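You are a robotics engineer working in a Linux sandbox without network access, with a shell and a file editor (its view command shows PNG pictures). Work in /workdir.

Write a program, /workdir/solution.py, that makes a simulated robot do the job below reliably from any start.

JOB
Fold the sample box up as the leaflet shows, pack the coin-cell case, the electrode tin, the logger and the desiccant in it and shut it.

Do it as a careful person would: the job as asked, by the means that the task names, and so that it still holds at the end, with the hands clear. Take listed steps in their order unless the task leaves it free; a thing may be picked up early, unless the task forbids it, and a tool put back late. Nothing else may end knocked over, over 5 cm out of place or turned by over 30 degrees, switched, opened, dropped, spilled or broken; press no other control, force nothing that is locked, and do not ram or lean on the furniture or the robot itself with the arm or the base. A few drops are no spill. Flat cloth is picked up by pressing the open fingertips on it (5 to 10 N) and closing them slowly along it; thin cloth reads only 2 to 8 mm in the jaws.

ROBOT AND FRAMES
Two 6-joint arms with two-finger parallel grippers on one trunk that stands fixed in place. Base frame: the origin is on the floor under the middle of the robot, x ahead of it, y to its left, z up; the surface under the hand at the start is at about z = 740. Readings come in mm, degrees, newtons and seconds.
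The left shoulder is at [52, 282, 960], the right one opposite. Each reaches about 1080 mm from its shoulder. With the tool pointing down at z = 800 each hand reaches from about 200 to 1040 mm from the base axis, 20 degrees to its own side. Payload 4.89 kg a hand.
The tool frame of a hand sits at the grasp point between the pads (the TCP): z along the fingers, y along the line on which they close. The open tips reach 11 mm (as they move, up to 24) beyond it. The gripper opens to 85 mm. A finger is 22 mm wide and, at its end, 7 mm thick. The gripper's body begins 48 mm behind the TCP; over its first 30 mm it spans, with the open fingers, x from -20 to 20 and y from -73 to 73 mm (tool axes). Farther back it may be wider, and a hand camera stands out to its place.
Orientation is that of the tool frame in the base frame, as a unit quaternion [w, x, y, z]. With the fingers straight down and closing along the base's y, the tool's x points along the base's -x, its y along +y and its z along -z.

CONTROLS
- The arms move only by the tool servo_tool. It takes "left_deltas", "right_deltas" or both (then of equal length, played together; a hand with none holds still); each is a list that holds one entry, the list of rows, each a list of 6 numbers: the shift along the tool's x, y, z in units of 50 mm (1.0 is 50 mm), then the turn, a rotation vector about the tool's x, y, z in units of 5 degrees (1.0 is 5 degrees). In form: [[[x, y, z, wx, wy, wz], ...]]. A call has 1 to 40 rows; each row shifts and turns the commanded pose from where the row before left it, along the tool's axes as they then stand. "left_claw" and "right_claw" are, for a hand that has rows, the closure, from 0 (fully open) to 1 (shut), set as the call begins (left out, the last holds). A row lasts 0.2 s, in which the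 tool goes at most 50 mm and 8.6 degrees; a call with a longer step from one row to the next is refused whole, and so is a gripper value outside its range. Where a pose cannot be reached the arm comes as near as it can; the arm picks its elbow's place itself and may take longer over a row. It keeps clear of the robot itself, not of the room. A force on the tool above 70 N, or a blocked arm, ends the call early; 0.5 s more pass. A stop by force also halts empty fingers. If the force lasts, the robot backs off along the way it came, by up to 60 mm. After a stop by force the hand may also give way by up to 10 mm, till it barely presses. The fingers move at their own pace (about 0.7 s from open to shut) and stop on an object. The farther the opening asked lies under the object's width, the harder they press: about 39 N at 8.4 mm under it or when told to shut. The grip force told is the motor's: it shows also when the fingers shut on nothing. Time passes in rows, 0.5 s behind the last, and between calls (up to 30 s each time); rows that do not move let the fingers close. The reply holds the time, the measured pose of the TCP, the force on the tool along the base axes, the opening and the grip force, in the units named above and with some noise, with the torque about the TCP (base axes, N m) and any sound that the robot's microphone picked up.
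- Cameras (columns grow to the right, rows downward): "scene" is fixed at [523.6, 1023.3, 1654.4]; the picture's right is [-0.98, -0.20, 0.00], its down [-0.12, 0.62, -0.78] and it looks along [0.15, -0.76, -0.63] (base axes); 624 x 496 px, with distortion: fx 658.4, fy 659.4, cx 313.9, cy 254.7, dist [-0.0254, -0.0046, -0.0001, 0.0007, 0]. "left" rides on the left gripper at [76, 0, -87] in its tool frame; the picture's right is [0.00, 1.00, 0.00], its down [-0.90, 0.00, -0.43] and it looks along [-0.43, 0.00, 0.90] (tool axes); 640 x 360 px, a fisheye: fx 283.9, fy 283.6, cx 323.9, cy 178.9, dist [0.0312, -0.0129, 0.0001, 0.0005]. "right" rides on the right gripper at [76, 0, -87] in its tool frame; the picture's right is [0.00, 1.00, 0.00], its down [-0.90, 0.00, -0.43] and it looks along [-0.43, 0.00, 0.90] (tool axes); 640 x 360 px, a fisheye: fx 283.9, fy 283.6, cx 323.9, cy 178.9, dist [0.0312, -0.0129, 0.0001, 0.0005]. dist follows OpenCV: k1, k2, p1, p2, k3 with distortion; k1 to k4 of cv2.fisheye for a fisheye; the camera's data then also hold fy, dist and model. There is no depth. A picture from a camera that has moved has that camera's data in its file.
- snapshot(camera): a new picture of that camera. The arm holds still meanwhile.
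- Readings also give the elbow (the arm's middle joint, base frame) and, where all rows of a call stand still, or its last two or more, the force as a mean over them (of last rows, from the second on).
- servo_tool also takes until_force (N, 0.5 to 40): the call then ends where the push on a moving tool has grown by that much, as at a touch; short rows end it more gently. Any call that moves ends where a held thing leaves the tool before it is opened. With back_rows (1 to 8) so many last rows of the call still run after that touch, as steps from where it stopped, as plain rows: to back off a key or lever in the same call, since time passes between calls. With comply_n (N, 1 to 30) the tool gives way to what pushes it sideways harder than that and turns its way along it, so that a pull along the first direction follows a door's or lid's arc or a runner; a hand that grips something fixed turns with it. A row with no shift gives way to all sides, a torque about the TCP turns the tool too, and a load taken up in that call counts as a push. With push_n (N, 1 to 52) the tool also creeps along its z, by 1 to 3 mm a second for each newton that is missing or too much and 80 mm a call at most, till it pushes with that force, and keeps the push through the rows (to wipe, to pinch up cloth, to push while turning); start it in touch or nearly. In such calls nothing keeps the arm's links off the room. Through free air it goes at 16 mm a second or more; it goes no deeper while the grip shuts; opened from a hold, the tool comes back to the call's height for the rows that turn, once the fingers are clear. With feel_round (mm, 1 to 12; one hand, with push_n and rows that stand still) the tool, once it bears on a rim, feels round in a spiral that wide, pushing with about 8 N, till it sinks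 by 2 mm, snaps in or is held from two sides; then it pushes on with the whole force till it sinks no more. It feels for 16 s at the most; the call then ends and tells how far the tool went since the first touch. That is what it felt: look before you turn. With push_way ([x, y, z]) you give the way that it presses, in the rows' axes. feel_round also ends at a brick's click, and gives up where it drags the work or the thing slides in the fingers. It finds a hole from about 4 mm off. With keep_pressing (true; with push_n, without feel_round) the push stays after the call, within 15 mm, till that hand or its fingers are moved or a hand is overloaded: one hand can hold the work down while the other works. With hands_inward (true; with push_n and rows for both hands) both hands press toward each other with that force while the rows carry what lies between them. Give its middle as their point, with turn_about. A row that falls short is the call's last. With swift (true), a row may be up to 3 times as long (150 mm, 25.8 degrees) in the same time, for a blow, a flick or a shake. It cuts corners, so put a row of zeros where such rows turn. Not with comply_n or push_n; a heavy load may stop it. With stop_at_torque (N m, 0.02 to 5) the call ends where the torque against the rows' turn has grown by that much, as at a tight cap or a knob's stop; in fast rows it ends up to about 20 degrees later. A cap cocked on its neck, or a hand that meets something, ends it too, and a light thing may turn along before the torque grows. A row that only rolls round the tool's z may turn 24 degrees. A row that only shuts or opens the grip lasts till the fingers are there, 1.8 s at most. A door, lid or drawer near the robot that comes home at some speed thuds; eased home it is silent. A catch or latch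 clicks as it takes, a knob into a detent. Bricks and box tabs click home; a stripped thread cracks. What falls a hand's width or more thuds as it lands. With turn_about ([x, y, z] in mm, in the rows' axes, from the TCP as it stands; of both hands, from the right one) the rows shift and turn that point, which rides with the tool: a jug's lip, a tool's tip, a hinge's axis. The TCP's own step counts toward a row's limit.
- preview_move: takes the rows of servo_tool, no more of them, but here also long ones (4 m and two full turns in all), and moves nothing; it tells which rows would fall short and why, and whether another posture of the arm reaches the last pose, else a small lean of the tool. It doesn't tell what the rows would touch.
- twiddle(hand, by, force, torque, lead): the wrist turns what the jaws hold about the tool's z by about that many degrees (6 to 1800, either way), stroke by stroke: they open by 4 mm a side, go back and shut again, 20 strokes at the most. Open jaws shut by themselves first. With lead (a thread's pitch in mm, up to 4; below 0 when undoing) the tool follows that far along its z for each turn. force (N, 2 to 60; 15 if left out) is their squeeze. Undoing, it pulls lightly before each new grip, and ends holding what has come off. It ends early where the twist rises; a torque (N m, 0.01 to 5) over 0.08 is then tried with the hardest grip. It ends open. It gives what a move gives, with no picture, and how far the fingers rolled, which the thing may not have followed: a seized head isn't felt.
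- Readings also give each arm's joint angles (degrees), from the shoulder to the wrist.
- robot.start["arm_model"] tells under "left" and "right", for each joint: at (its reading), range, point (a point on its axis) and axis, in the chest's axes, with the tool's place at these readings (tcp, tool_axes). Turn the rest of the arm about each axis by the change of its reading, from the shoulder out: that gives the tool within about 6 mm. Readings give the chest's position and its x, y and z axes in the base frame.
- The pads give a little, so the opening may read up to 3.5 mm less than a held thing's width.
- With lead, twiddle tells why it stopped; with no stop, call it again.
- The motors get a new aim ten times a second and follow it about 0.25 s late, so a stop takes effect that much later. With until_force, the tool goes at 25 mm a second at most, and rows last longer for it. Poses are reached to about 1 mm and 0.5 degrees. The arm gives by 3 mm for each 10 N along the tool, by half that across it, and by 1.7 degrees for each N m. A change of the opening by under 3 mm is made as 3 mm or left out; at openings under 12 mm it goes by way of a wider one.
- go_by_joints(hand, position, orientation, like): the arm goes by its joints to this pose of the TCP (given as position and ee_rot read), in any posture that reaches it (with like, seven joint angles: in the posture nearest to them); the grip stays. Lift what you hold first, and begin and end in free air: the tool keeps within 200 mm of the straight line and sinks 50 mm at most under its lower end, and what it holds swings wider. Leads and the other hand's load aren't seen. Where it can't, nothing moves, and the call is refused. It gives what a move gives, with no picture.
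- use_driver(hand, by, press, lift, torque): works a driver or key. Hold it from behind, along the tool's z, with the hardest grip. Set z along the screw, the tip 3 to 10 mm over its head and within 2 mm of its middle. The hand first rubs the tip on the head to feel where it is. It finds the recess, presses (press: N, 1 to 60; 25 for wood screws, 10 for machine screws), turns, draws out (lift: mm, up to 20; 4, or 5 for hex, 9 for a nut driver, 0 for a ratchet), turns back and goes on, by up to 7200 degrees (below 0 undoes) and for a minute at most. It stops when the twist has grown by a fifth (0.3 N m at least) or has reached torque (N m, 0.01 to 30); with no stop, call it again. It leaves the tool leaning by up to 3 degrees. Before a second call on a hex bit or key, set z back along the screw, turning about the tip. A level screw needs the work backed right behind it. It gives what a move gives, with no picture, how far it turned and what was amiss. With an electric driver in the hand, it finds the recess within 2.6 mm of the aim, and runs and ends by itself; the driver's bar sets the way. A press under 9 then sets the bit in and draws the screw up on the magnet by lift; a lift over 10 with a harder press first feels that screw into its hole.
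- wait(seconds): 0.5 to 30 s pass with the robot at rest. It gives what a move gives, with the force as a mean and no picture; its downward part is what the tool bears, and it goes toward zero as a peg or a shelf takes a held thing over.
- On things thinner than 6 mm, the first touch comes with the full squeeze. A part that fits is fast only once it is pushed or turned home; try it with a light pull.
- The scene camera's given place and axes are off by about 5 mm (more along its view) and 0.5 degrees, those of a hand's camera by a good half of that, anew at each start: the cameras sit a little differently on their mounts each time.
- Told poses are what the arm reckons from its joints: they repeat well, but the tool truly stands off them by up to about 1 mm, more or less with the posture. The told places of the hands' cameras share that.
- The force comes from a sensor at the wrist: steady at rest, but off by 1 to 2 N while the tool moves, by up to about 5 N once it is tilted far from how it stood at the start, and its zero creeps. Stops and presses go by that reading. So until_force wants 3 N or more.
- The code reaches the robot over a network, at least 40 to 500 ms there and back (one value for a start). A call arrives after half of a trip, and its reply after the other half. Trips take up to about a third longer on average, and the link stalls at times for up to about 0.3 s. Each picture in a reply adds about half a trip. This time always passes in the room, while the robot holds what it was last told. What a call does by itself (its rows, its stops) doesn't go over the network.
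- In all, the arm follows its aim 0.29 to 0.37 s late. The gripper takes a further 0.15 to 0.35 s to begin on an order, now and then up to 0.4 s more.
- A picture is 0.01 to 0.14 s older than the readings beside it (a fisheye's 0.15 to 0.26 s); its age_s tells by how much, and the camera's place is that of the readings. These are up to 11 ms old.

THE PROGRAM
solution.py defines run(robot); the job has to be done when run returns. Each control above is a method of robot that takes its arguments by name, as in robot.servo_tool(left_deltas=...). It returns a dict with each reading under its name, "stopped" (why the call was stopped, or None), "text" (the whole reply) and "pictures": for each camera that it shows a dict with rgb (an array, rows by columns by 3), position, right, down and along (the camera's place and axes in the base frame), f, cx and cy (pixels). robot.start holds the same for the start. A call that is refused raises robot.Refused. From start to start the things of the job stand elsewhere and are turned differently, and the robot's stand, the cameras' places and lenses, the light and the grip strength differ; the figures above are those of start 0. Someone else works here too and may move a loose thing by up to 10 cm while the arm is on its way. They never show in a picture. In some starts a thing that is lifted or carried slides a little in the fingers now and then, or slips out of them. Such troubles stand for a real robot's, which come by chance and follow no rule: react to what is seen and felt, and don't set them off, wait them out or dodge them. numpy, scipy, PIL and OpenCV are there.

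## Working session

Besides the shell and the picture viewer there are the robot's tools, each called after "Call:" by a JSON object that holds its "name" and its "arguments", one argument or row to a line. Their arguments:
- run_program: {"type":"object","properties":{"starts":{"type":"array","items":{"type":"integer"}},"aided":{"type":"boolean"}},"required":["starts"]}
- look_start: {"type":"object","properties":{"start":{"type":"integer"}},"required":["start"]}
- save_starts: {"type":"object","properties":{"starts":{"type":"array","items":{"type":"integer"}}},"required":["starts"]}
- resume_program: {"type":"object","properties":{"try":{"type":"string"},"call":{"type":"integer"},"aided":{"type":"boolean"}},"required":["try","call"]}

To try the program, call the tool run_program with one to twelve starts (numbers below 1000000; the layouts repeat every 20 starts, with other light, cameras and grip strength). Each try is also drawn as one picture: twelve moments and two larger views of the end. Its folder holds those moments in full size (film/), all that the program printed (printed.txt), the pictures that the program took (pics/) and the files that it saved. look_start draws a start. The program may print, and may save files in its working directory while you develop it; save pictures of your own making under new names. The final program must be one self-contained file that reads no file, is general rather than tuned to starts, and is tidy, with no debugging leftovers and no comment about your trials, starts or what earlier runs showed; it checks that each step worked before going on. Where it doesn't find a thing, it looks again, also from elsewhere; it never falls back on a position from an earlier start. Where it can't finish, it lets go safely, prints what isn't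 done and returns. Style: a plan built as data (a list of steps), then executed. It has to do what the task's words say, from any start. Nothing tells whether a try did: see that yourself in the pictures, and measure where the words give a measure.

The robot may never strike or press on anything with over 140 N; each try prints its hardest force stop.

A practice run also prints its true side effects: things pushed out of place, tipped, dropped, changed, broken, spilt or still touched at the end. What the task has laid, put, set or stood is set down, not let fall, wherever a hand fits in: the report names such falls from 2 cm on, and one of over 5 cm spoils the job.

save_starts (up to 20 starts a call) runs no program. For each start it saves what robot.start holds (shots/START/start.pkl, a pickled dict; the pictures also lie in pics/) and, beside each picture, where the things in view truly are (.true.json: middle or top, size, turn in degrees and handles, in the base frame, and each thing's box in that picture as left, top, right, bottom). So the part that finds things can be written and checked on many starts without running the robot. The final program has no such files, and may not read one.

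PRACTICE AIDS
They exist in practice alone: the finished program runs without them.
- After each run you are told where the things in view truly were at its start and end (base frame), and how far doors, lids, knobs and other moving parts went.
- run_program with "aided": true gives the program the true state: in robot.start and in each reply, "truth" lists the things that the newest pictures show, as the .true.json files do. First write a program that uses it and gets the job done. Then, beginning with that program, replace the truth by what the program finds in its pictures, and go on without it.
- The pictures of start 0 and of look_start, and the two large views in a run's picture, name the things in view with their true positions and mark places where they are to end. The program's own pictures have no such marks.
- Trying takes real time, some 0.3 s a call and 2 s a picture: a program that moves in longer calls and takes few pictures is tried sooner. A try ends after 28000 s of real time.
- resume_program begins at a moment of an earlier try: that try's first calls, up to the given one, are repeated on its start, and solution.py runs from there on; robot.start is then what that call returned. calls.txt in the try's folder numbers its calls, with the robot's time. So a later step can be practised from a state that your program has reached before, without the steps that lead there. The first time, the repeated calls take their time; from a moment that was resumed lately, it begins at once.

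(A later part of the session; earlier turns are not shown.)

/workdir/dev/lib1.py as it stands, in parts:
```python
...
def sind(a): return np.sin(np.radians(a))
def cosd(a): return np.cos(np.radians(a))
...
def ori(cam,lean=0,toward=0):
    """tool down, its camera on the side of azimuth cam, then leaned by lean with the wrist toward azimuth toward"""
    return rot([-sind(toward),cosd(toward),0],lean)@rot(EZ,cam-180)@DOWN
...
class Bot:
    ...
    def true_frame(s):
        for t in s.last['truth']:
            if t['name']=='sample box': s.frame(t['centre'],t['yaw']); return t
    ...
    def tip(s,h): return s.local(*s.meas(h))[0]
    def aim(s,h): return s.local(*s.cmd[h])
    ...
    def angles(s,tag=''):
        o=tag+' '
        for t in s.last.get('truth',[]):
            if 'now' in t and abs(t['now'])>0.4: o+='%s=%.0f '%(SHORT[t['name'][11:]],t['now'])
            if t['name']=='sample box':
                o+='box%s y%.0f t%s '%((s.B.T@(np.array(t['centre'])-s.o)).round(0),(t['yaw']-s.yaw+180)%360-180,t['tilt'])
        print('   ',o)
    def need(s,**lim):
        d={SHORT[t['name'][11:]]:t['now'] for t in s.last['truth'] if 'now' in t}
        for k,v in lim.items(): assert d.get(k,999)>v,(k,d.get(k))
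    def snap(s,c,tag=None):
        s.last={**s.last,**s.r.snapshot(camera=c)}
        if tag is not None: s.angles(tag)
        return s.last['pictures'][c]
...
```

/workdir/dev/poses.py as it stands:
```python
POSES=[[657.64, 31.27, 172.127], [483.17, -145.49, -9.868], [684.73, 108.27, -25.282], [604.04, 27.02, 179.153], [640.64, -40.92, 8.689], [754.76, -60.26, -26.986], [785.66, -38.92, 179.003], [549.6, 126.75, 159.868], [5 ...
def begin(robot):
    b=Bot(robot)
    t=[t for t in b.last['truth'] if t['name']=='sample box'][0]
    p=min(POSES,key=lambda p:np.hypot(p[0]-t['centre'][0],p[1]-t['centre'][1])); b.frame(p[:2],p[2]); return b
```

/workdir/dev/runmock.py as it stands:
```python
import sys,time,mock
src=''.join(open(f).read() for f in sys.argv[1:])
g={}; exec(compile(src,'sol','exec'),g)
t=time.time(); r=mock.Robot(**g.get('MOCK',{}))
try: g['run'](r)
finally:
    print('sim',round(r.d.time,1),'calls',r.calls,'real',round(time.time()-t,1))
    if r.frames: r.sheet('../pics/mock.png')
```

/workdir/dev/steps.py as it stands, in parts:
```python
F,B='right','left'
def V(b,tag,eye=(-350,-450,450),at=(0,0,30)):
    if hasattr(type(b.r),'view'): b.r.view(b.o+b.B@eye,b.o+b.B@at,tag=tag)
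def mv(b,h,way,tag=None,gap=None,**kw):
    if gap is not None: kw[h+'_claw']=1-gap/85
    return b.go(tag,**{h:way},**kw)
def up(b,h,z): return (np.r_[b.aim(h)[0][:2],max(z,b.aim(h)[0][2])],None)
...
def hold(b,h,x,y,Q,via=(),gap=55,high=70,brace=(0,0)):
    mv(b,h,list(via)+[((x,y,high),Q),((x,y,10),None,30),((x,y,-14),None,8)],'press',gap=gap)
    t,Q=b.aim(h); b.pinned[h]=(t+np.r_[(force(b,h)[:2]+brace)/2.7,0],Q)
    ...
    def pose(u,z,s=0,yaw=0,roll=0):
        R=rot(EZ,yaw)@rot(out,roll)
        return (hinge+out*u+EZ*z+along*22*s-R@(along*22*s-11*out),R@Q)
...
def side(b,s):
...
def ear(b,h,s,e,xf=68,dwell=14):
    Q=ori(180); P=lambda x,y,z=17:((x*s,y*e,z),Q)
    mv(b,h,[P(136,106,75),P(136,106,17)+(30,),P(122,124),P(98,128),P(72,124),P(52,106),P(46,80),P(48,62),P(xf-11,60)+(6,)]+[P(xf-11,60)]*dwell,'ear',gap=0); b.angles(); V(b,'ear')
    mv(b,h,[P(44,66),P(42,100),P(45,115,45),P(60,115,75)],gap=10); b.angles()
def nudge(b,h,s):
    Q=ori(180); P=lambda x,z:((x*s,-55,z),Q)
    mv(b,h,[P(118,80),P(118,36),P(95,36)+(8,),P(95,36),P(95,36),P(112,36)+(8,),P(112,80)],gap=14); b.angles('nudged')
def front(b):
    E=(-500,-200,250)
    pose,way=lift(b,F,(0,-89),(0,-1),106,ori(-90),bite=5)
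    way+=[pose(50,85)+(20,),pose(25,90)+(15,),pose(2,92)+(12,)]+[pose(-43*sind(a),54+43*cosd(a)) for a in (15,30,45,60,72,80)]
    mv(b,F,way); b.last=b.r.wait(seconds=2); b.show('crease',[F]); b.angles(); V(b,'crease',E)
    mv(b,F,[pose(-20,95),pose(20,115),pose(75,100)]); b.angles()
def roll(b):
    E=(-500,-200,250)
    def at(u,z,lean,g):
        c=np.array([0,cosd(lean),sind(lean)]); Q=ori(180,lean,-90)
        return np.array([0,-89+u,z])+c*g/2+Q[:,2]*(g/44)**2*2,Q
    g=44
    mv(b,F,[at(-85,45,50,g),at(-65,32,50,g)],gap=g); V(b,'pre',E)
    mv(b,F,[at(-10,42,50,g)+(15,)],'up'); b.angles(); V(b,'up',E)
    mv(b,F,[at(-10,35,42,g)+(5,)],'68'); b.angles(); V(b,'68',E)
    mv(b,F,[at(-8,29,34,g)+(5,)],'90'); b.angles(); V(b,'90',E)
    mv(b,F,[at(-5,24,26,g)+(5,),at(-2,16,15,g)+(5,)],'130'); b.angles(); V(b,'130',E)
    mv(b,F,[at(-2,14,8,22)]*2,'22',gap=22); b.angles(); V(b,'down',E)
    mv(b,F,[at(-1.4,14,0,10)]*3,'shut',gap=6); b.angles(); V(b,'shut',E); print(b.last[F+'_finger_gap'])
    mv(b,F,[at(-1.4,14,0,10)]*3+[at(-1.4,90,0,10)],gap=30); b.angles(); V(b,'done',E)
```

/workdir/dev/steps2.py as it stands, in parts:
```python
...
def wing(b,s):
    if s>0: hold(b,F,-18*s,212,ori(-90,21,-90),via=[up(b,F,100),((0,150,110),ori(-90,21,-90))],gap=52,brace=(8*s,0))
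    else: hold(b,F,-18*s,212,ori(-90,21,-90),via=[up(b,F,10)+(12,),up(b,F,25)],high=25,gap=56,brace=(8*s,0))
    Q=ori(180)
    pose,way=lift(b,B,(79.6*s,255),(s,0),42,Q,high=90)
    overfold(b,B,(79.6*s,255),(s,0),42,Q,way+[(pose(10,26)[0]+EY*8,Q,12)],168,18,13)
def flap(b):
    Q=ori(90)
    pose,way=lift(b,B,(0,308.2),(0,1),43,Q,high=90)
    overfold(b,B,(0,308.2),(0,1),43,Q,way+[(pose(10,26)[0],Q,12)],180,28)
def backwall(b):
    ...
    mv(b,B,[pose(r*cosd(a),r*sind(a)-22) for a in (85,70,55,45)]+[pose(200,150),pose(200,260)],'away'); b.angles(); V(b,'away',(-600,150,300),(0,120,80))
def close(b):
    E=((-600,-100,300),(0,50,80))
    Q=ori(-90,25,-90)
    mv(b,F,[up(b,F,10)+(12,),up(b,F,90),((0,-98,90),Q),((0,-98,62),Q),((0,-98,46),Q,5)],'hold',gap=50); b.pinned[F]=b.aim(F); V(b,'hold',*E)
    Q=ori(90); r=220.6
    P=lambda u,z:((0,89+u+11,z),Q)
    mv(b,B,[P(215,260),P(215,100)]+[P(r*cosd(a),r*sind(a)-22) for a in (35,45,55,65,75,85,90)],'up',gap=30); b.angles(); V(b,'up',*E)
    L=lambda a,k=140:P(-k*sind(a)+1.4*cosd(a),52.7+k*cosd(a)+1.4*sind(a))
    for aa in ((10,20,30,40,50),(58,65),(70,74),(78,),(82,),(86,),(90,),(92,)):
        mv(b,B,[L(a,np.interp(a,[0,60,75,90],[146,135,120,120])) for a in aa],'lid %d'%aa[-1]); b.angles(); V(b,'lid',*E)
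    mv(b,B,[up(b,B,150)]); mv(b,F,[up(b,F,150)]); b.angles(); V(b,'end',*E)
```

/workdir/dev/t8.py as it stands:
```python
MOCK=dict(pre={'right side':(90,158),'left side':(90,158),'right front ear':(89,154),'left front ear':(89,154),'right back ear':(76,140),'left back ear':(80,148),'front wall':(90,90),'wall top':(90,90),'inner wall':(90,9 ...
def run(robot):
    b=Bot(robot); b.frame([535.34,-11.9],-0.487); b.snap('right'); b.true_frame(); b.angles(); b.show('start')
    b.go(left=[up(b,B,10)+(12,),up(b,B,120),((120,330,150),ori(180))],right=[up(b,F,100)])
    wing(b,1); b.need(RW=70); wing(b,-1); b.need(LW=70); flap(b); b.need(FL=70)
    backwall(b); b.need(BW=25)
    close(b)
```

```bash
cd /workdir/dev; python3 - <<'E'
s=open('steps2.py').read()
s=s.replace("hold(b,F,-18*s,212","hold(b,F,-12*s,212").replace("gap=52,brace","gap=46,brace").replace("gap=56,brace","gap=50,brace")
a=s.index("    q=216.6"); e=s.index("def close")
s=s[:a]+'''    E=((-600,150,300),(0,120,80))
    way=way[:3]+[pose(216.6*cosd(5),220.6*sind(5)-7,-1,-3,8)]+[ramp(a,l,k,r) for a,l,k,r in ((7,8,7,217),(9,16,8,217.5),(11,24,9,218),(13,32,12,218),(16,40,18,218),(22,40,28,218),(30,40,34,218))]
    mv(b,B,way,'30'); b.angles(); V(b,'30',*E)
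    way=[ramp(a,l,34) for a,l in ((40,36),(50,28),(60,20),(70,12),(80,4),(88,0),(94,0))]
    mv(b,B,way+way[-1:]*5,'up'); b.angles(); V(b,'up',*E)
    mv(b,B,[ramp(a,0,30) for a in (85,70,55,45)]+[((0,320,130),None),((0,320,260),None)],'away'); b.angles(); V(b,'away',*E)
def ramp(a,lean,k,r=220.6):
    Q=ori(90,lean,90)
    return np.array([0,89+r*cosd(a),1.4+r*sind(a)])+Q[:,0]*11+Q[:,2]*k,Q
'''+s[e:]
open('steps2.py','w').write(s)
E
python3 runmock.py lib1.py steps.py steps2.py t8.py | sed 's/RS=90 LS=90//; s/RFE=90 LFE=90 FW=90 WT=90 IW=90//' | tail -42
```

```text
press |r [-12.  212.2   3.7] e[ 0.   0.2 17.7] a0.0 F[-0.   0.4 47.9]  
bite |l [134.  256.2  -0.7] e[7.5 0.1 2.3] a0.0 F[20.7  0.3  4.6]  
   edge -0.5
115 |l [ 82.2 267.3  28.3] e[ 2.5 -0.7  0. ] a0.0 F[ 6.4 -2.7  1.4]  
     box[ 1. -0.  1.] y0 t0  RBE=76 LBE=80  RW=110 LW=1 
over |l [ 59.5 268.   11.6] e[0.9 0.  2. ] a0.0 F[ 1.1 -0.3  5.8]  
     box[ 1. -0.  1.] y0 t0  RBE=76 LBE=80  RW=164 LW=1 
over |l [ 59.6 268.   11.6] e[1.  0.  1.9] a0.0 F[ 1.3 -0.3  5.7]  
     box[ 1. -0.  1.] y0 t0  RBE=76 LBE=80  RW=164 LW=1 
     box[ 1. -0.  1.] y0 t0  RBE=76 LBE=80  RW=97 LW=1 
press |r [ 12.  212.2   3.2] e[ 0.   0.2 17.2] a0.0 F[ 0.1  0.5 46.4]  
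bite |l [-133.3  253.9   -0.7] e[-6.8 -0.1  2.3] a0.0 F[-18.3  -0.2   8.2]  
   edge -1.2
115 |l [-82.  267.6  28.7] e[-2.4 -0.4  0.4] a0.0 F[-6.2 -0.1  1.7]  
     box[0. 0. 1.] y0 t0  RBE=76 LBE=80  RW=97 LW=110 
over |l [-59.2 268.2  11.7] e[-0.6  0.2  2. ] a0.0 F[0.3 2.  6.1]  
     box[0. 0. 1.] y0 t0  RBE=76 LBE=80  FL=1 RW=97 LW=164 
over |l [-59.1 268.2  11.7] e[-0.5  0.2  2.1] a0.0 F[-1.5  0.4  5.6]  
     box[0. 0. 1.] y0 t0  RBE=76 LBE=80  FL=1 RW=97 LW=164 
     box[0. 0. 1.] y0 t0  RBE=76 LBE=80  FL=0 RW=97 LW=97 
bite |l [ -1.3 363.1  -0.7] e[-0.3  7.1  2.3] a0.0 F[-0.8 19.1  7.1]  
   edge -0.9
115 |l [ -0.4 309.6  30.5] e[-0.4  1.8  1.3] a0.0 F[-1.1  4.7  4.8]  r:pad>lid:30 l:pad>lid flap:26
     box[-0. -1.  2.] y0 t0  RBE=76 LBE=80  FL=108 RW=97 LW=97 
over |l [ -0.4 284.7   5.1] e[-0.4 -0.5  2.3] a0.0 F[0. 0. 0.]  r:pad>lid:36
     box[-1. -2.  1.] y0 t0  RBE=76 LBE=80  FL=173 RW=97 LW=97 
over |l [ -0.5 284.6   5.5] e[-0.5 -0.6  2.7] a0.0 F[-1.3 -0.3  7.2]  r:pad>lid:34
     box[-3. -9.  1.] y-0 t0  RBE=76 LBE=80  FL=173 RW=97 LW=97 
     box[ -3. -10.   1.] y0 t0  RBE=76 LBE=80  FL=104 RW=97 LW=97 
press |r [ -0.  -19.8   1.2] e[-0.   0.2 15.2] a0.0 F[-0.   0.4 41.1]  
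bite |l [ -1.  319.   -0.7] e[-0.   0.6  2.3] a0.0 F[-0.   1.5  7.9]  
more |l [ -1.  315.1  -0.7] e[-0.   0.6  2.3] a0.0 F[-0.   1.6  6.8]  
more |l [ -1.  311.1  -0.7] e[-0.   0.6  2.3] a0.0 F[0.  0.7 0. ]  
more |l [ -1.1 310.6  -0.7] e[-0.   4.1  2.3] a0.0 F[-0.1 11.2  7.1]  
   edge -11.9
30 |l [  0.  265.   77.1] F[ 0.   1.6 -0.4]  
     box[-3.  1.  1.] y0 t0 RS=89 LS=90 RBE=76 LBE=80  BW=14 LID=21 FL=104 RW=97 LW=97 
up |l [  0.   84.6 187.5] F[0. 0. 0.]  
     box[-3.  1.  1.] y0 t0  RBE=76 LBE=80  BW=0 LID=32 FL=104 RW=97 LW=97 
away |l [  0. 320. 260.] F[0. 0. 0.]  
     box[-3.  1.  1.] y0 t0  RBE=76 LBE=80  BW=0 LID=32 FL=104 RW=97 LW=97 
sim 75.5 calls 28 real 11.7Traceback (most recent call last):
  File "/workdir/dev/runmock.py", line 5, in <module>
    try: g['run'](r)
         ~~~~~~~~^^^
  File "sol", line 214, in run
  File "sol", line 99, in need
AssertionError: ('BW', np.float64(0.4270294850429684))
```

View /workdir/pics/mock.png

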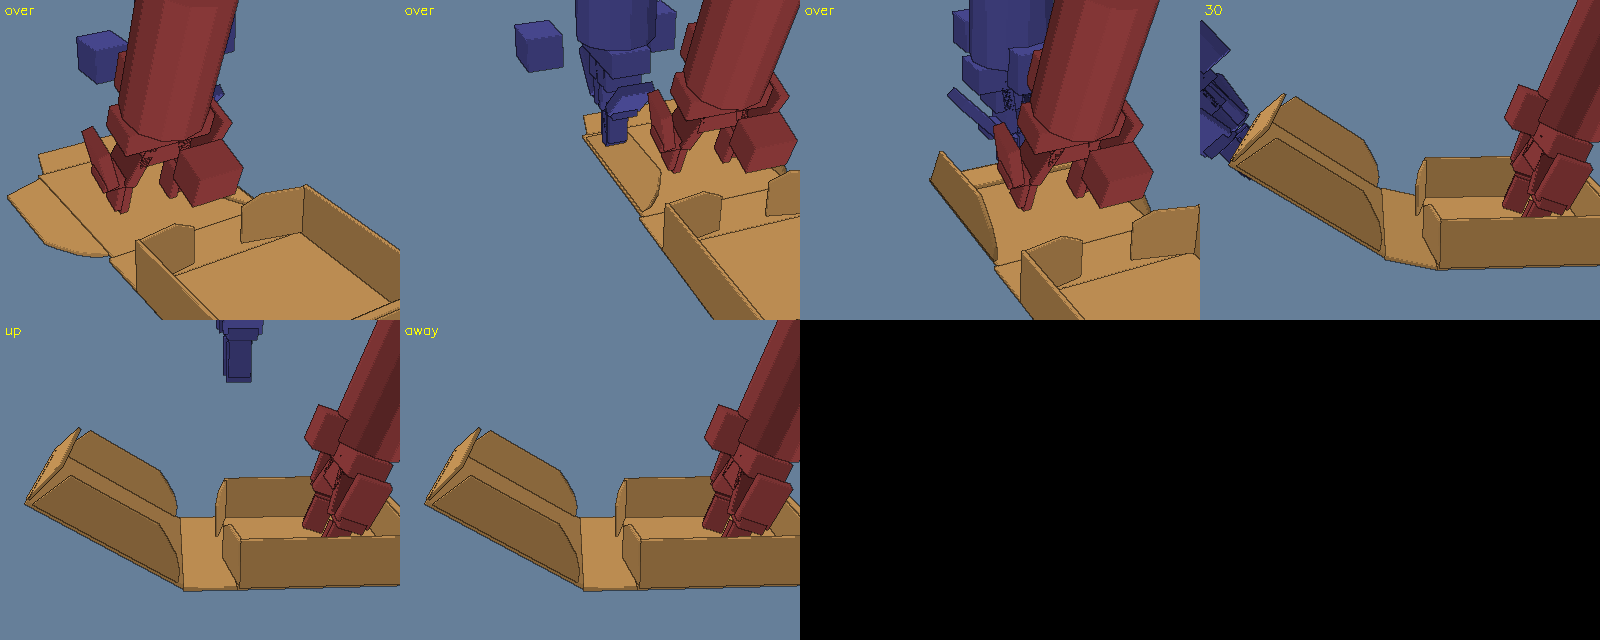

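```bash
cd /workdir/dev; sed -i "s/'right back ear':(76,140),'left back ear':(80,148)/'right back ear':(86,154),'left back ear':(86,154)/" t8.py
python3 runmock.py lib1.py steps.py steps2.py t8.py | sed 's/RS=90 LS=90//; s/RFE=90 LFE=90 FW=90 WT=90 IW=90//' | tail -32
```

```text
bite |l [ -1.  319.   -0.7] e[-0.   0.6  2.3] a0.0 F[-0.   1.5  7.9]  
more |l [ -1.  315.1  -0.7] e[-0.   0.6  2.3] a0.0 F[-0.   1.6  6.8]  
more |l [ -1.  311.1  -0.7] e[-0.   0.6  2.3] a0.0 F[-0.   1.6  6.8]  
more |l [ -1.1 309.8  -0.7] e[-0.   3.3  2.3] a0.0 F[-0.1  9.   6.5]  
   edge -12.7
30 |l [ -0.1 264.8  77.1] F[-1.1  1.5 -1.2]  
     box[-4.  1.  1.] y-0 t0  RBE=86 LBE=86  BW=24 LID=8 FL=104 RW=97 LW=97 
up |l [ -0.1  85.  187.5] F[-1.8  3.2  0.6]  r:pad>box:41
     box[-5. -1.  1.] y-0 t0  RBE=90 LBE=90  BW=89 LID=8 FL=104 RW=97 LW=97 
away |l [  0. 320. 260.] F[0. 0. 0.]  r:pad>box:39
     box[-5. -4.  1.] y-1 t0  RBE=86 LBE=86  BW=41 LID=-1 FL=104 RW=97 LW=97 
hold |r [  0. -98.  46.] F[0. 0. 0.]  
up |l [  0.1 100.4 198.7] F[0.2 1.  0.3]  
     box[-8.  2.  3.] y5 t1  RBE=89 LBE=89  BW=86 LID=7 FL=104 RW=97 LW=97 
lid 50 |l [ -0.   -3.7 142.2] F[-0.1  0.5  1.2]  
     box[-9.  1.  1.] y4 t0  RBE=90 LBE=90  BW=90 LID=50 FL=104 RW=97 LW=97 
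lid 65 |l [ -0.1 -17.2 109.4] F[-0.3  0.1  1.4]  
     box[-9.  1.  1.] y4 t0  RBE=90 LBE=90  BW=89 LID=67 FL=104 RW=97 LW=97 
lid 74 |l [ -0.1 -16.   87.9] F[-0.3 -0.1  1.4]  
     box[-11.   1.   1.] y4 t0  RBE=89 LBE=89  BW=85 LID=79 FL=104 RW=97 LW=97 
lid 78 |l [ -0.1 -17.1  79.6] F[-0.3 -0.1  1.4]  
     box[-11.   1.   1.] y4 t0  RBE=89 LBE=89  BW=85 LID=83 FL=104 RW=97 LW=97 
lid 82 |l [ -0.1 -18.7  71.3] F[-0.3 -0.1  1.4]  
     box[-12.   1.   1.] y4 t0  RBE=89 LBE=89  BW=86 LID=86 FL=104 RW=97 LW=97 
lid 86 |l [ -0.1 -19.7  63. ] F[-0.3 -0.1  1.4]  
     box[-13.   1.   1.] y4 t0  RBE=89 LBE=89  BW=86 LID=89 FL=104 RW=97 LW=97 
lid 90 |l [ -0.1 -20.   54.6] F[-0.7 -0.1  1.4]  
     box[-14.   1.   1.] y4 t0  RBE=89 LBE=89  BW=86 LID=93 FL=104 RW=97 LW=97 
lid 92 |l [ -0.2 -20.   50.6] F[-0.5 -0.1  1.8]  
     box[-15.   1.   1.] y4 t0  RBE=89 LBE=89  BW=86 LID=95 FL=104 RW=97 LW=97 
     box[-15.   0.   1.] y3 t0  RBE=89 LBE=89  BW=78 LID=66 FL=104 RW=97 LW=97 
sim 95.1 calls 40 real 15.3
```

View /workdir/pics/mock.png

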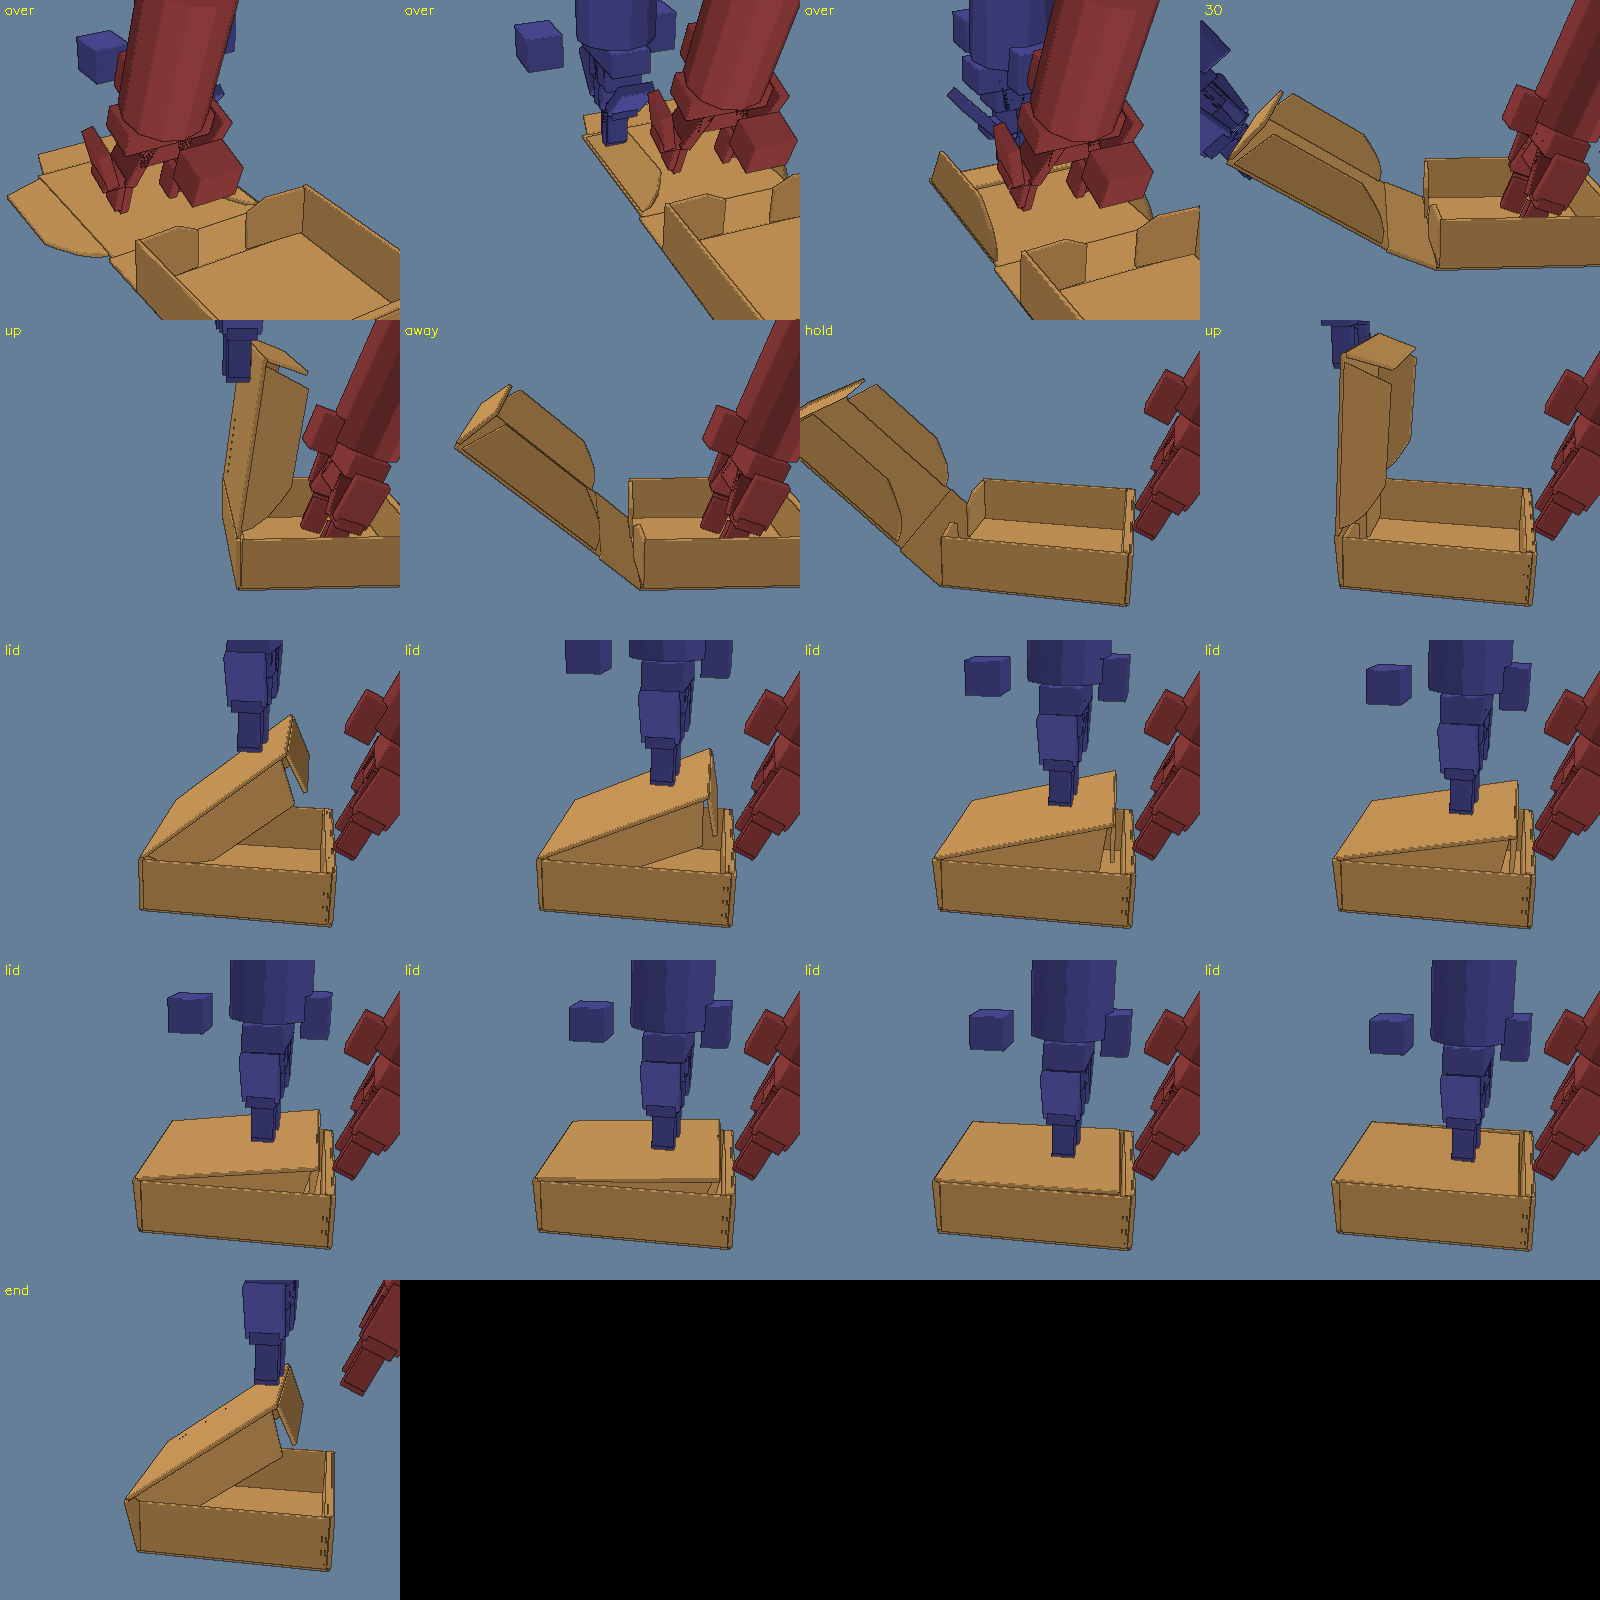

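```bash
cd /workdir/dev; python3 - <<'E'
s=open('steps.py').read()
a=s.index("    mv(b,F,[at(-2,14,8,22)]*2")
s=s[:a]+'''    mv(b,F,[at(-2,14,8,22)]*2,'22',gap=22); b.angles(); V(b,'down',E)
    Q=ori(180)
    mv(b,F,[((0,-82,15),Q)]*3+[((0,-83,18),Q),((0,-85,22),Q),((0,-86,23),Q),((0,-86,23),Q)],'shut',gap=0); b.angles(); V(b,'shut',E); print(b.last[F+'_finger_gap'])
    y=b.tip(F)[1]
    mv(b,F,[((0,y,3),Q,5)],'push'); b.angles(); print(b.last[F+'_finger_gap'])
    mv(b,F,[((0,y,17),Q)]*3+[((0,y,70),Q)],gap=30); b.angles(); V(b,'done',E)
    mv(b,F,[((0,y,70),Q)]*2+[((0,y,56),Q),((0,y,43),Q,5)],'ridge',gap=0); b.angles()
    mv(b,F,[((0,y,100),Q)],gap=20); b.angles()
'''
open('steps.py','w').write(s)
s=open('steps2.py').read()
s=s.replace("((0,-98,90),Q),((0,-98,62),Q),((0,-98,46),Q,5)","((0,-95,90),Q),((0,-95,62),Q),((0,-95,47),Q,5)").replace("up(b,F,10)+(12,),up(b,F,90),((0,-95,90)","up(b,F,150),((0,-95,150),Q),((0,-95,90)")
s=s.replace("mv(b,B,[P(215,260),P(215,100)]","mv(b,B,[up(b,B,260),P(225,260),P(225,100)]")
s+='''
SLOT={'coin-cell case':(-29,30,51),'electrode tin':(40.5,30,53),'logger':(-30,-30,34),'desiccant':(38,-30,36)}
def pack(b,name,x,y,yaw):
    h='right' if y<0 else 'left'; sx,sy,w=SLOT[name]
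    p=b.B.T@(np.array([x,y,740])-b.o); a=(yaw-b.yaw-90)%180+90 if 'tin' not in name else 180
    Q=ori(a); high=260 if p[1]>60 else 110
    mv(b,h,[up(b,h,high),((p[0],p[1],high),Q),((p[0],p[1],40),Q),((p[0],p[1],4),Q,15)],'at',gap=w+20)
    mv(b,h,[b.aim(h)]*4,'grip',gap=w-9); print(b.last[h+'_finger_gap'],b.last[h+'_grip_force'])
    Q=ori(180)
    mv(b,h,[up(b,h,100),((p[0],min(p[1],30),100),None),((sx,sy,100),Q),((sx,sy,25),Q,25),((sx,sy,6.5),Q,7)],'set',carrying=True)
    mv(b,h,[b.aim(h)]*3+[up(b,h,40)+(15,),up(b,h,130)],'free',gap=w+4); b.angles(); V(b,name)
    if not hasattr(type(b.r),'view'): b.snap(h)
    print([(t['name'],(b.B.T@(np.array(t['centre'])-b.o)).round(0)) for t in b.last['truth'] if t['name'] in SLOT])
'''
open('steps2.py','w').write(s)
E
cat > t9.py <<'E'
IT={'coin-cell case':(697,-307,79),'electrode tin':(610,-288,47),'logger':(853,273,90),'desiccant':(751,183,65)}
MOCK=dict(items=IT)
def run(robot):
    b=begin(robot)
    b.snap('right')
    side(b,1); b.need(RS=70); side(b,-1); b.need(LS=70)
    ear(b,B,-1,1,69,14); ear(b,B,1,1,69,14)
    mv(b,F,[up(b,F,80),((0,-200,100),ori(180))],gap=62)
    b.snap('right','back ears'); b.need(LBE=60,RBE=60)
    hold(b,B,0,25,ori(90,20,90),gap=70)
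    ear(b,F,-1,-1); nudge(b,F,-1); ear(b,F,1,-1); nudge(b,F,1); b.need(LFE=60,RFE=60)
    front(b); b.need(FW=30); roll(b)
    mv(b,B,[up(b,B,10)+(12,),up(b,B,120),((120,330,150),ori(180))],gap=75)
    mv(b,F,[((40,0,220),ori(180))]); b.snap('right','tray'); b.true_frame(); b.snap('left')
    wing(b,1); b.need(RW=70); wing(b,-1); b.need(LW=70); flap(b); b.need(FL=70)
    backwall(b); b.need(BW=25)
    mv(b,F,[up(b,F,10)+(12,),up(b,F,120),((40,0,220),ori(180))],gap=70); b.snap('right','open box'); b.true_frame()
    for n in ('coin-cell case','electrode tin'): pack(b,n,*IT[n])
    mv(b,F,[((0,-250,200),None)])
    for n in ('logger','desiccant'): pack(b,n,*IT[n])
    b.true_frame(); mv(b,B,[up(b,B,260),((0,200,260),ori(90))])
    close(b); b.snap('left','end')
E
python3 runmock.py lib1.py steps.py steps2.py poses.py t9.py | sed 's/RS=90 LS=90//; s/RFE=90 LFE=90 FW=90 WT=90 IW=90//' | tail -75 | cut -c1-220
```

```text
over |l [-59.1 268.1  11.7] e[-0.5  0.1  2.1] a0.0 F[-1.4  0.4  5.6]  
     box[0. 0. 1.] y0 t0  RBE=89 LBE=88  FL=1 RW=97 LW=164 
     box[0. 0. 1.] y0 t0  RBE=89 LBE=88  FL=0 RW=97 LW=97 
bite |l [ -1.3 363.1  -0.7] e[-0.3  7.1  2.3] a0.0 F[-0.8 19.1  7.2]  
   edge -0.9
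115 |l [ -0.6 309.8  30.3] e[-0.6  2.   1.1] a0.0 F[ 1.8  7.1 -1.2]  r:pad>lid:39 l:pad>lid flap:26
     box[-2. -2.  3.] y-0 t1  RBE=89 LBE=88  BW=1 FL=106 RW=97 LW=97 
over |l [ -0.5 284.7   5.3] e[-0.5 -0.5  2.5] a0.0 F[-0.8 -2.9  7.4]  r:pad>lid:31
     box[-2. -5.  2.] y-0 t1  RBE=89 LBE=88  FL=173 RW=97 LW=97 
over |l [ -0.6 284.6   5.7] e[-0.6 -0.6  2.9] a0.0 F[-2.2 -2.7  8.7]  r:pad>lid:47
     box[ -5. -10.   1.] y-0 t0  RBE=89 LBE=88  FL=172 RW=97 LW=97 
     box[ -5. -11.   1.] y-0 t0  RBE=89 LBE=88  FL=104 RW=97 LW=97 
press |r [ -0.  -19.9   1.2] e[-0.   0.1 15.2] a0.0 F[-0.   0.4 41.2]  
bite |l [ -1.  319.   -0.7] e[-0.   0.6  2.3] a0.0 F[-0.   1.5  7.9]  
more |l [ -1.  315.1  -0.7] e[-0.   0.6  2.3] a0.0 F[-0.   1.6  6.8]  
more |l [ -1.  311.1  -0.7] e[-0.   0.6  2.3] a0.0 F[-0.   1.6  6.8]  
more |l [ -1.1 309.5  -0.7] e[-0.   3.   2.3] a0.0 F[-0.1  8.2  6.9]  
   edge -13.0
30 |l [ -0.1 264.8  77.1] F[-0.8  1.5 -0.8]  
     box[-5.  1.  1.] y-0 t0  RBE=89 LBE=88  BW=24 LID=8 FL=104 RW=97 LW=97 
up |l [ -0.1  85.  187.5] F[-1.9  3.6  0.4]  r:pad>box:26
     box[-5. -1.  1.] y-0 t0  RBE=90 LBE=90  BW=89 LID=8 FL=104 RW=97 LW=97 
away |l [  0. 320. 260.] F[0. 0. 0.]  r:pad>box:26
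     box[-6. -4.  1.] y-1 t0  RBE=89 LBE=88  BW=42 LID=-1 FL=104 RW=97 LW=97 
    open box box[-5.  4.  1.] y3 t0  RBE=89 LBE=88  BW=41 LID=-1 FL=104 RW=97 LW=97 
at |r [ 152.1 -297.2    4. ] F[0. 0. 0.]  
grip |r [ 152.1 -297.2    4.1] F[ 0.  -0.   0.2]  
50.65593287723854 38.951697994748116
set |r [-29.1  30.    6.8] F[-0.   0.  -0.2]  
free |r [-29.  30. 130.] F[0. 0. 0.]  
     box[-2. 24.  1.] y12 t0  RBE=89 LBE=88  BW=41 LID=-1 FL=104 RW=97 LW=97 
[('coin-cell case', array([-31.,  32.,  11.])), ('electrode tin', array([  66., -274.,    9.])), ('logger', array([335., 275.,   8.])), ('desiccant', array([229., 190.,   8.]))]
at |r [  66.1 -274.2    4. ] F[0. 0. 0.]  
grip |r [  66.1 -274.2    4.1] F[ 0.   0.1 -0.3]  
52.63010198802375 38.83747376979102
set |r [40.5 30.1  6.9] F[-0.   0.2 -0.2]  
free |r [ 40.5  30.  130. ] F[0. 0. 0.]  
     box[-10.  36.   1.] y22 t0  RBE=89 LBE=88  BW=41 LID=-1 FL=104 RW=97 LW=97 
[('coin-cell case', array([-40.,  39.,  11.])), ('electrode tin', array([39., 30., 12.])), ('logger', array([335., 275.,   8.])), ('desiccant', array([229., 190.,   8.]))]
at |l [335.1 274.8   4. ] F[0. 0. 0.]  
grip |l [335.1 274.8   4.1] F[ 0.  -0.   0.2]  
33.65593454916605 38.951705507744876
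set |l [-31.6 -28.9  50.9] e[0.1 0.3 2.3] a0.0 F[0.2 0.8 6. ] stopped: FORCE l:pad>logger:30 l:pad>wall top:37 l:pad>inner wall:59
free |l [-31.7 -29.1 130.1] F[0. 0. 0.]  
     box[-23.  40.   1.] y31 t0  RBE=89 LBE=88  BW=41 LID=-1 FL=104 RW=97 LW=97 
[('coin-cell case', array([-53.,  40.,  11.])), ('electrode tin', array([27., 34., 12.])), ('logger', array([-19., -24.,  11.])), ('desiccant', array([229., 190.,   8.]))]
at |l [229.  189.7   4.1] F[0. 0. 0.]  
grip |l [229.  189.7   4.2] F[ 0.  -0.   0.2]  
35.65589963548066 38.9515483967854
set |l [ 37.4 -31.5  52.6] e[-0.2  0.   2.2] a0.0 F[-0.5  0.1  5.8] stopped: FORCE l:pad>desiccant:28 l:pad>wall top:61
free |l [ 37.6 -31.5 130. ] F[0. 0. 0.]  
     box[-32.  43.   1.] y36 t0  RBE=89 LBE=88  BW=41 LID=-1 FL=104 RW=97 LW=97 
[('coin-cell case', array([-60.,  39.,  11.])), ('electrode tin', array([22., 35., 12.])), ('logger', array([-23., -21.,  11.])), ('desiccant', array([ 67., -31.,  25.]))]
hold |r [ -0.1 -94.7  51.4] e[-0.1  0.3  4.4] a0.0 F[-0.2  0.9 12. ]  
up |l [  0.1 100.4 198.6] F[0.3 0.9 0.1]  
     box[-8. -6.  3.] y4 t1  RBE=89 LBE=89  BW=83 LID=7 FL=104 RW=97 LW=97 
lid 50 |l [  0.1  -3.7 142.2] F[0.4 0.6 1.3]  
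     box[-8. -6.  1.] y4 t0  RBE=90 LBE=90  BW=90 LID=48 FL=104 RW=97 LW=97 
lid 65 |l [ -0.1 -17.1 109.5] F[-0.1  0.1  1.5]  
     box[-9. -7.  1.] y4 t0  RBE=90 LBE=90  BW=89 LID=64 FL=104 RW=97 LW=97 
lid 74 |l [ -0.1 -15.9  88. ] F[-0.3 -0.   1.5]  
     box[-9. -7.  1.] y3 t0  RBE=89 LBE=89  BW=86 LID=77 FL=103 RW=97 LW=97 
lid 78 |l [ -0.2 -17.1  79.6] F[-0.5 -0.1  1.5]  
     box[-9. -7.  1.] y3 t0  RBE=89 LBE=89  BW=86 LID=81 FL=103 RW=97 LW=97 
lid 82 |l [ -0.2 -18.6  71.4] F[-0.5 -0.1  1.5]  
     box[-10.  -7.   1.] y3 t0  RBE=89 LBE=89  BW=87 LID=84 FL=103 RW=97 LW=97 
lid 86 |l [ -0.2 -19.6  63. ] F[-0.4 -0.1  1.5]  
     box[-10.  -7.   1.] y3 t0  RBE=89 LBE=89  BW=87 LID=89 FL=103 RW=97 LW=97 
lid 90 |l [ -0.6 -20.4  56.9] e[-0.6 -0.4  2.8] a0.0 F[-4.3 -1.4  8.5]  
     box[-11.  -7.   1.] y3 t0  RBE=89 LBE=89  BW=87 LID=91 FL=118 RW=97 LW=97 
lid 92 |l [ -0.7 -20.3  52.7] e[-0.7 -0.3  2.8] a0.0 F[-1.5 -0.8  7.4]  
     box[-12.  -7.   1.] y4 t0  RBE=89 LBE=89  BW=86 LID=94 FL=131 RW=97 LW=97 
     box[-12.  -7.   1.] y4 t0  RBE=89 LBE=89  BW=77 LID=65 FL=104 RW=97 LW=97 
    end box[-12.  -7.   1.] y4 t0  RBE=89 LBE=89  BW=77 LID=65 FL=104 RW=97 LW=97 
sim 285.0 calls 104 real 41.4
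```

```bash
cd /workdir/dev; cat lib1.py steps.py steps2.py poses.py t9.py > ../solution.py
```

```text
(no output)
```

Call:
{"name": "run_program", "arguments": {
  "starts": [12],
  "aided": true
}}

```text
start 12: the program crashed; ended at 172 s after 59 calls; force stops 0; side effects: sample box lid is still touched; picture: runs/026_start12/film.png
truly, at the start (base frame, mm): sample box middle [535.0, -12.0, 741.0], turned -1.0 degrees; coin-cell case middle [697.0, -307.0, 748.0], turned 79.0 degrees; sample box inside top [535.0, -10.0, 743.0], turned -1.0 degrees; electrode tin middle [610.0, -288.0, 749.0], turned 47.0 degrees; logger middle [853.0, 273.0, 748.0], turned 90.0 degrees; desiccant middle [751.0, 183.0, 748.0], turned 65.0 degrees; sample box right front ear middle [644.0, -128.0, 741.0], turned to -0.0 degrees (shut 90.0, open 0.0); sample box right lid wing middle [637.0, 215.0, 741.0], turned to 0.0 degrees (shut 90.0, open 0.0); sample box inner wall middle [534.0, -184.0, 741.0], turned to -0.0 degrees (shut 90.0, open 0.0); sample box lid middle [537.0, 213.0, 741.0], turned to 0.0 degrees (shut 90.0, open 0.0); sample box right back ear middle [646.0, 102.0, 741.0], turned to 0.0 degrees (shut 90.0, open 0.0); sample box wall top middle [534.0, -155.0, 741.0], turned to -0.0 degrees (shut 90.0, open 0.0); sample box back wall middle [536.0, 103.0, 741.0], turned to -0.0 degrees (shut 90.0, open 0.0); sample box lid flap middle [538.0, 318.0, 741.0], turned to 0.0 degrees (shut 90.0, open 0.0); sample box front wall middle [534.0, -126.0, 741.0], turned to -0.0 degrees (shut 90.0, open 0.0); sample box left lid wing middle [438.0, 217.0, 741.0], turned to 0.0 degrees (shut 90.0, open 0.0)
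truly, at the end (base frame, mm): sample box middle [540.0, -14.0, 742.0], turned 0.0 degrees; coin-cell case middle [697.0, -307.0, 748.0], turned 79.0 degrees; sample box inside top [540.0, -12.0, 743.0], turned 0.0 degrees; logger middle [853.0, 273.0, 748.0], turned 90.0 degrees; desiccant middle [751.0, 183.0, 748.0], turned 65.0 degrees; sample box lid middle [541.0, 211.0, 741.0], turned to 0.1 degrees (shut 90.0, open 0.0); sample box right lid wing middle [619.0, 213.0, 761.0], turned to 94.9 degrees (shut 90.0, open 0.0); sample box back wall middle [541.0, 101.0, 741.0], turned to -0.1 degrees (shut 90.0, open 0.0); sample box left lid wing middle [442.0, 215.0, 742.0], turned to 0.9 degrees (shut 90.0, open 0.0); sample box right back ear middle [596.0, 75.0, 767.0], turned to 82.4 degrees (shut 90.0, open 0.0); sample box lid flap middle [542.0, 315.0, 741.0], turned to 0.2 degrees (shut 90.0, open 0.0); sample box left back ear middle [485.0, 72.0, 767.0], turned to 90.8 degrees (shut 90.0, open 0.0); sample box right side middle [624.0, -14.0, 767.0], turned to 90.0 degrees (shut 90.0, open 0.0); sample box left side middle [456.0, -13.0, 767.0], turned to 89.9 degrees (shut 90.0, open 0.0); sample box inner wall middle [539.0, -96.0, 767.0], turned to 90.2 degrees (shut 90.0, open 0.0); sample box wall top middle [539.0, -100.0, 793.0], turned to 89.0 degrees (shut 90.0, open 0.0)
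truly, parts that move: sample box right front ear turns from 90 (shut) to 0 (open) degrees: -0 at the start, -66.8 to 152.5 on the way, 89.6 at the end; sample box right lid wing turns from 90 (shut) to 0 (open) degrees: 0 at the start, 0 to 164 on the way, 94.9 at the end; sample box inner wall turns from 90 (shut) to 0 (open) degrees: -0 at the start, -0 to 109.1 on the way, 90.2 at the end; sample box lid turns from 90 (shut) to 0 (open) degrees: 0 at the start, -0.2 to 0.1 on the way, 0.1 at the end; sample box right back ear turns from 90 (shut) to 0 (open) degrees: 0 at the start, -66.7 to 146.9 on the way, 82.4 at the end; sample box wall top turns from 90 (shut) to 0 (open) degrees: -0 at the start, -0 to 98.2 on the way, 89 at the end; sample box back wall turns from 90 (shut) to 0 (open) degrees: -0 at the start, -0.1 to 0.4 on the way, -0.1 at the end; sample box lid flap turns from 90 (shut) to 0 (open) degrees: 0 at the start, 0 to 0.2 on the way, 0.2 at the end
0 RFE=90 LBE=91 RBE=82 LS=90 RS=90 
9.5
push |r [ -0.4 -86.4  18.5] e[-0.4  0.  15.5] a0.4 F[-10.1  -5.8  36.2]  heard: click, click
     box[2. 0. 1.] y-1 t0 WT=81 IW=100 FW=90 LFE=90 RFE=90 LBE=91 RBE=82 LS=90 RS=90 
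9.5
     box[2. 0. 1.] y-1 t0 WT=81 IW=98 FW=90 LBE=91 RBE=82 LFE=90 RFE=90 LS=90 RS=90 
ridge |r [  0.1 -85.7  53.3] e[ 0.1  0.7 10.3] a0.2 F[-6.  -0.5 23.8] 
     box[2. 0. 1.] y-1 t0 WT=89 IW=90 FW=90 LBE=91 LFE=90 RFE=90 RBE=82 LS=90 RS=90 
     box[2. 0. 1.] y-1 t0 WT=89 LBE=91 RBE=82 LS=90 RS=90 IW=90 FW=89 LFE=90 RFE=90 
    tray box[2. 0. 1.] y-1 t0 WT=89 RS=90 RFE=90 IW=90 RBE=82 FW=89 LS=90 
press |r [-11.3 212.2   3.5] e[ 0.7  0.2 17.5] a0.6 F[-5.2 -3.8 35.5] 
bite |l [134.1 258.2   0.1] e[7.6 2.2 3.1] a1.7 F[21.   3.4  1.2] 
   edge -0.4
115 |l [ 81.4 268.6  29.7] e[1.7 0.6 1.4] a0.7 F[ 4.8 -2.4  0. ] 
     box[2. 1. 2.] y1 t0 RW=109 LBE=91 RBE=82 LS=90 RS=90 IW=90 
over |l [ 58.7 268.4  12.4] e[0.1 0.4 2.8] a0.4 F[ 0.6 -2.3  3.9] 
     box[2. 1. 2.] y1 t0 RW=163 LBE=91 RBE=82 LS=90 RS=90 IW=90 
over |l [ 58.7 268.5  12.1] e[0.1 0.5 2.5] a0.4 F[ 0.7 -2.   3.4] 
     box[2. 1. 2.] y1 t0 RW=164 LBE=91 RBE=82 LS=90 RS=90 IW=90 
     box[2. 1. 2.] y1 t0 RW=95 LBE=91 RBE=82 LS=90 RS=90 IW=90 
press |r [ 12.6 211.7   3.1] e[ 0.6 -0.3 17.1] a0.5 F[-4.7 -4.4 33.6] 
bite |l [-138.8  254.8   -2.2] e[-12.4   0.8   0.8] a2.1 F[-30.6  -0.4   8.7] 
   edge 4.4
115 |l [-81.2 268.9  28.2] e[-1.5  0.9 -0.1] a0.0 F[-0.3 -0.3 -0.4] 
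     box[ 7. -1.  2.] y1 t0 LW=1 RW=95 RBE=82 LBE=91 RS=90 LS=90 IW=90 
over |l [-59.6 269.7  10.2] e[-1.   1.7  0.6] a0.0 F[-0.1 -0.4  0.1] 
     box[ 7. -1.  2.] y1 t0 LW=1 RW=95 RBE=82 LBE=91 RS=90 LS=90 IW=90 
over |l [-59.5 269.7  10.3] e[-0.9  1.7  0.7] a0.1 F[-0.3 -0.4  0.2] 
     box[ 7. -1.  2.] y1 t0 LW=1 RW=95 RBE=82 LBE=91 RS=90 LS=90 IW=90 
     box[ 7. -1.  2.] y1 t0 RW=95 LW=1 RBE=82 LBE=91 RS=90 LS=90 IW=90 
Traceback (most recent call last):
  File "solution.py", line 246, in run
    wing(b,1); b.need(RW=70); wing(b,-1); b.need(LW=70); flap(b); b.need(FL=70)
                                          ~~~~~~^^^^^^^
  File "solution.py", line 99, in need
    for k,v in lim.items(): assert d.get(k,999)>v,(k,d.get(k))
                                   ^^^^^^^^^^^^^^
AssertionError: ('LW', 0.9)
```

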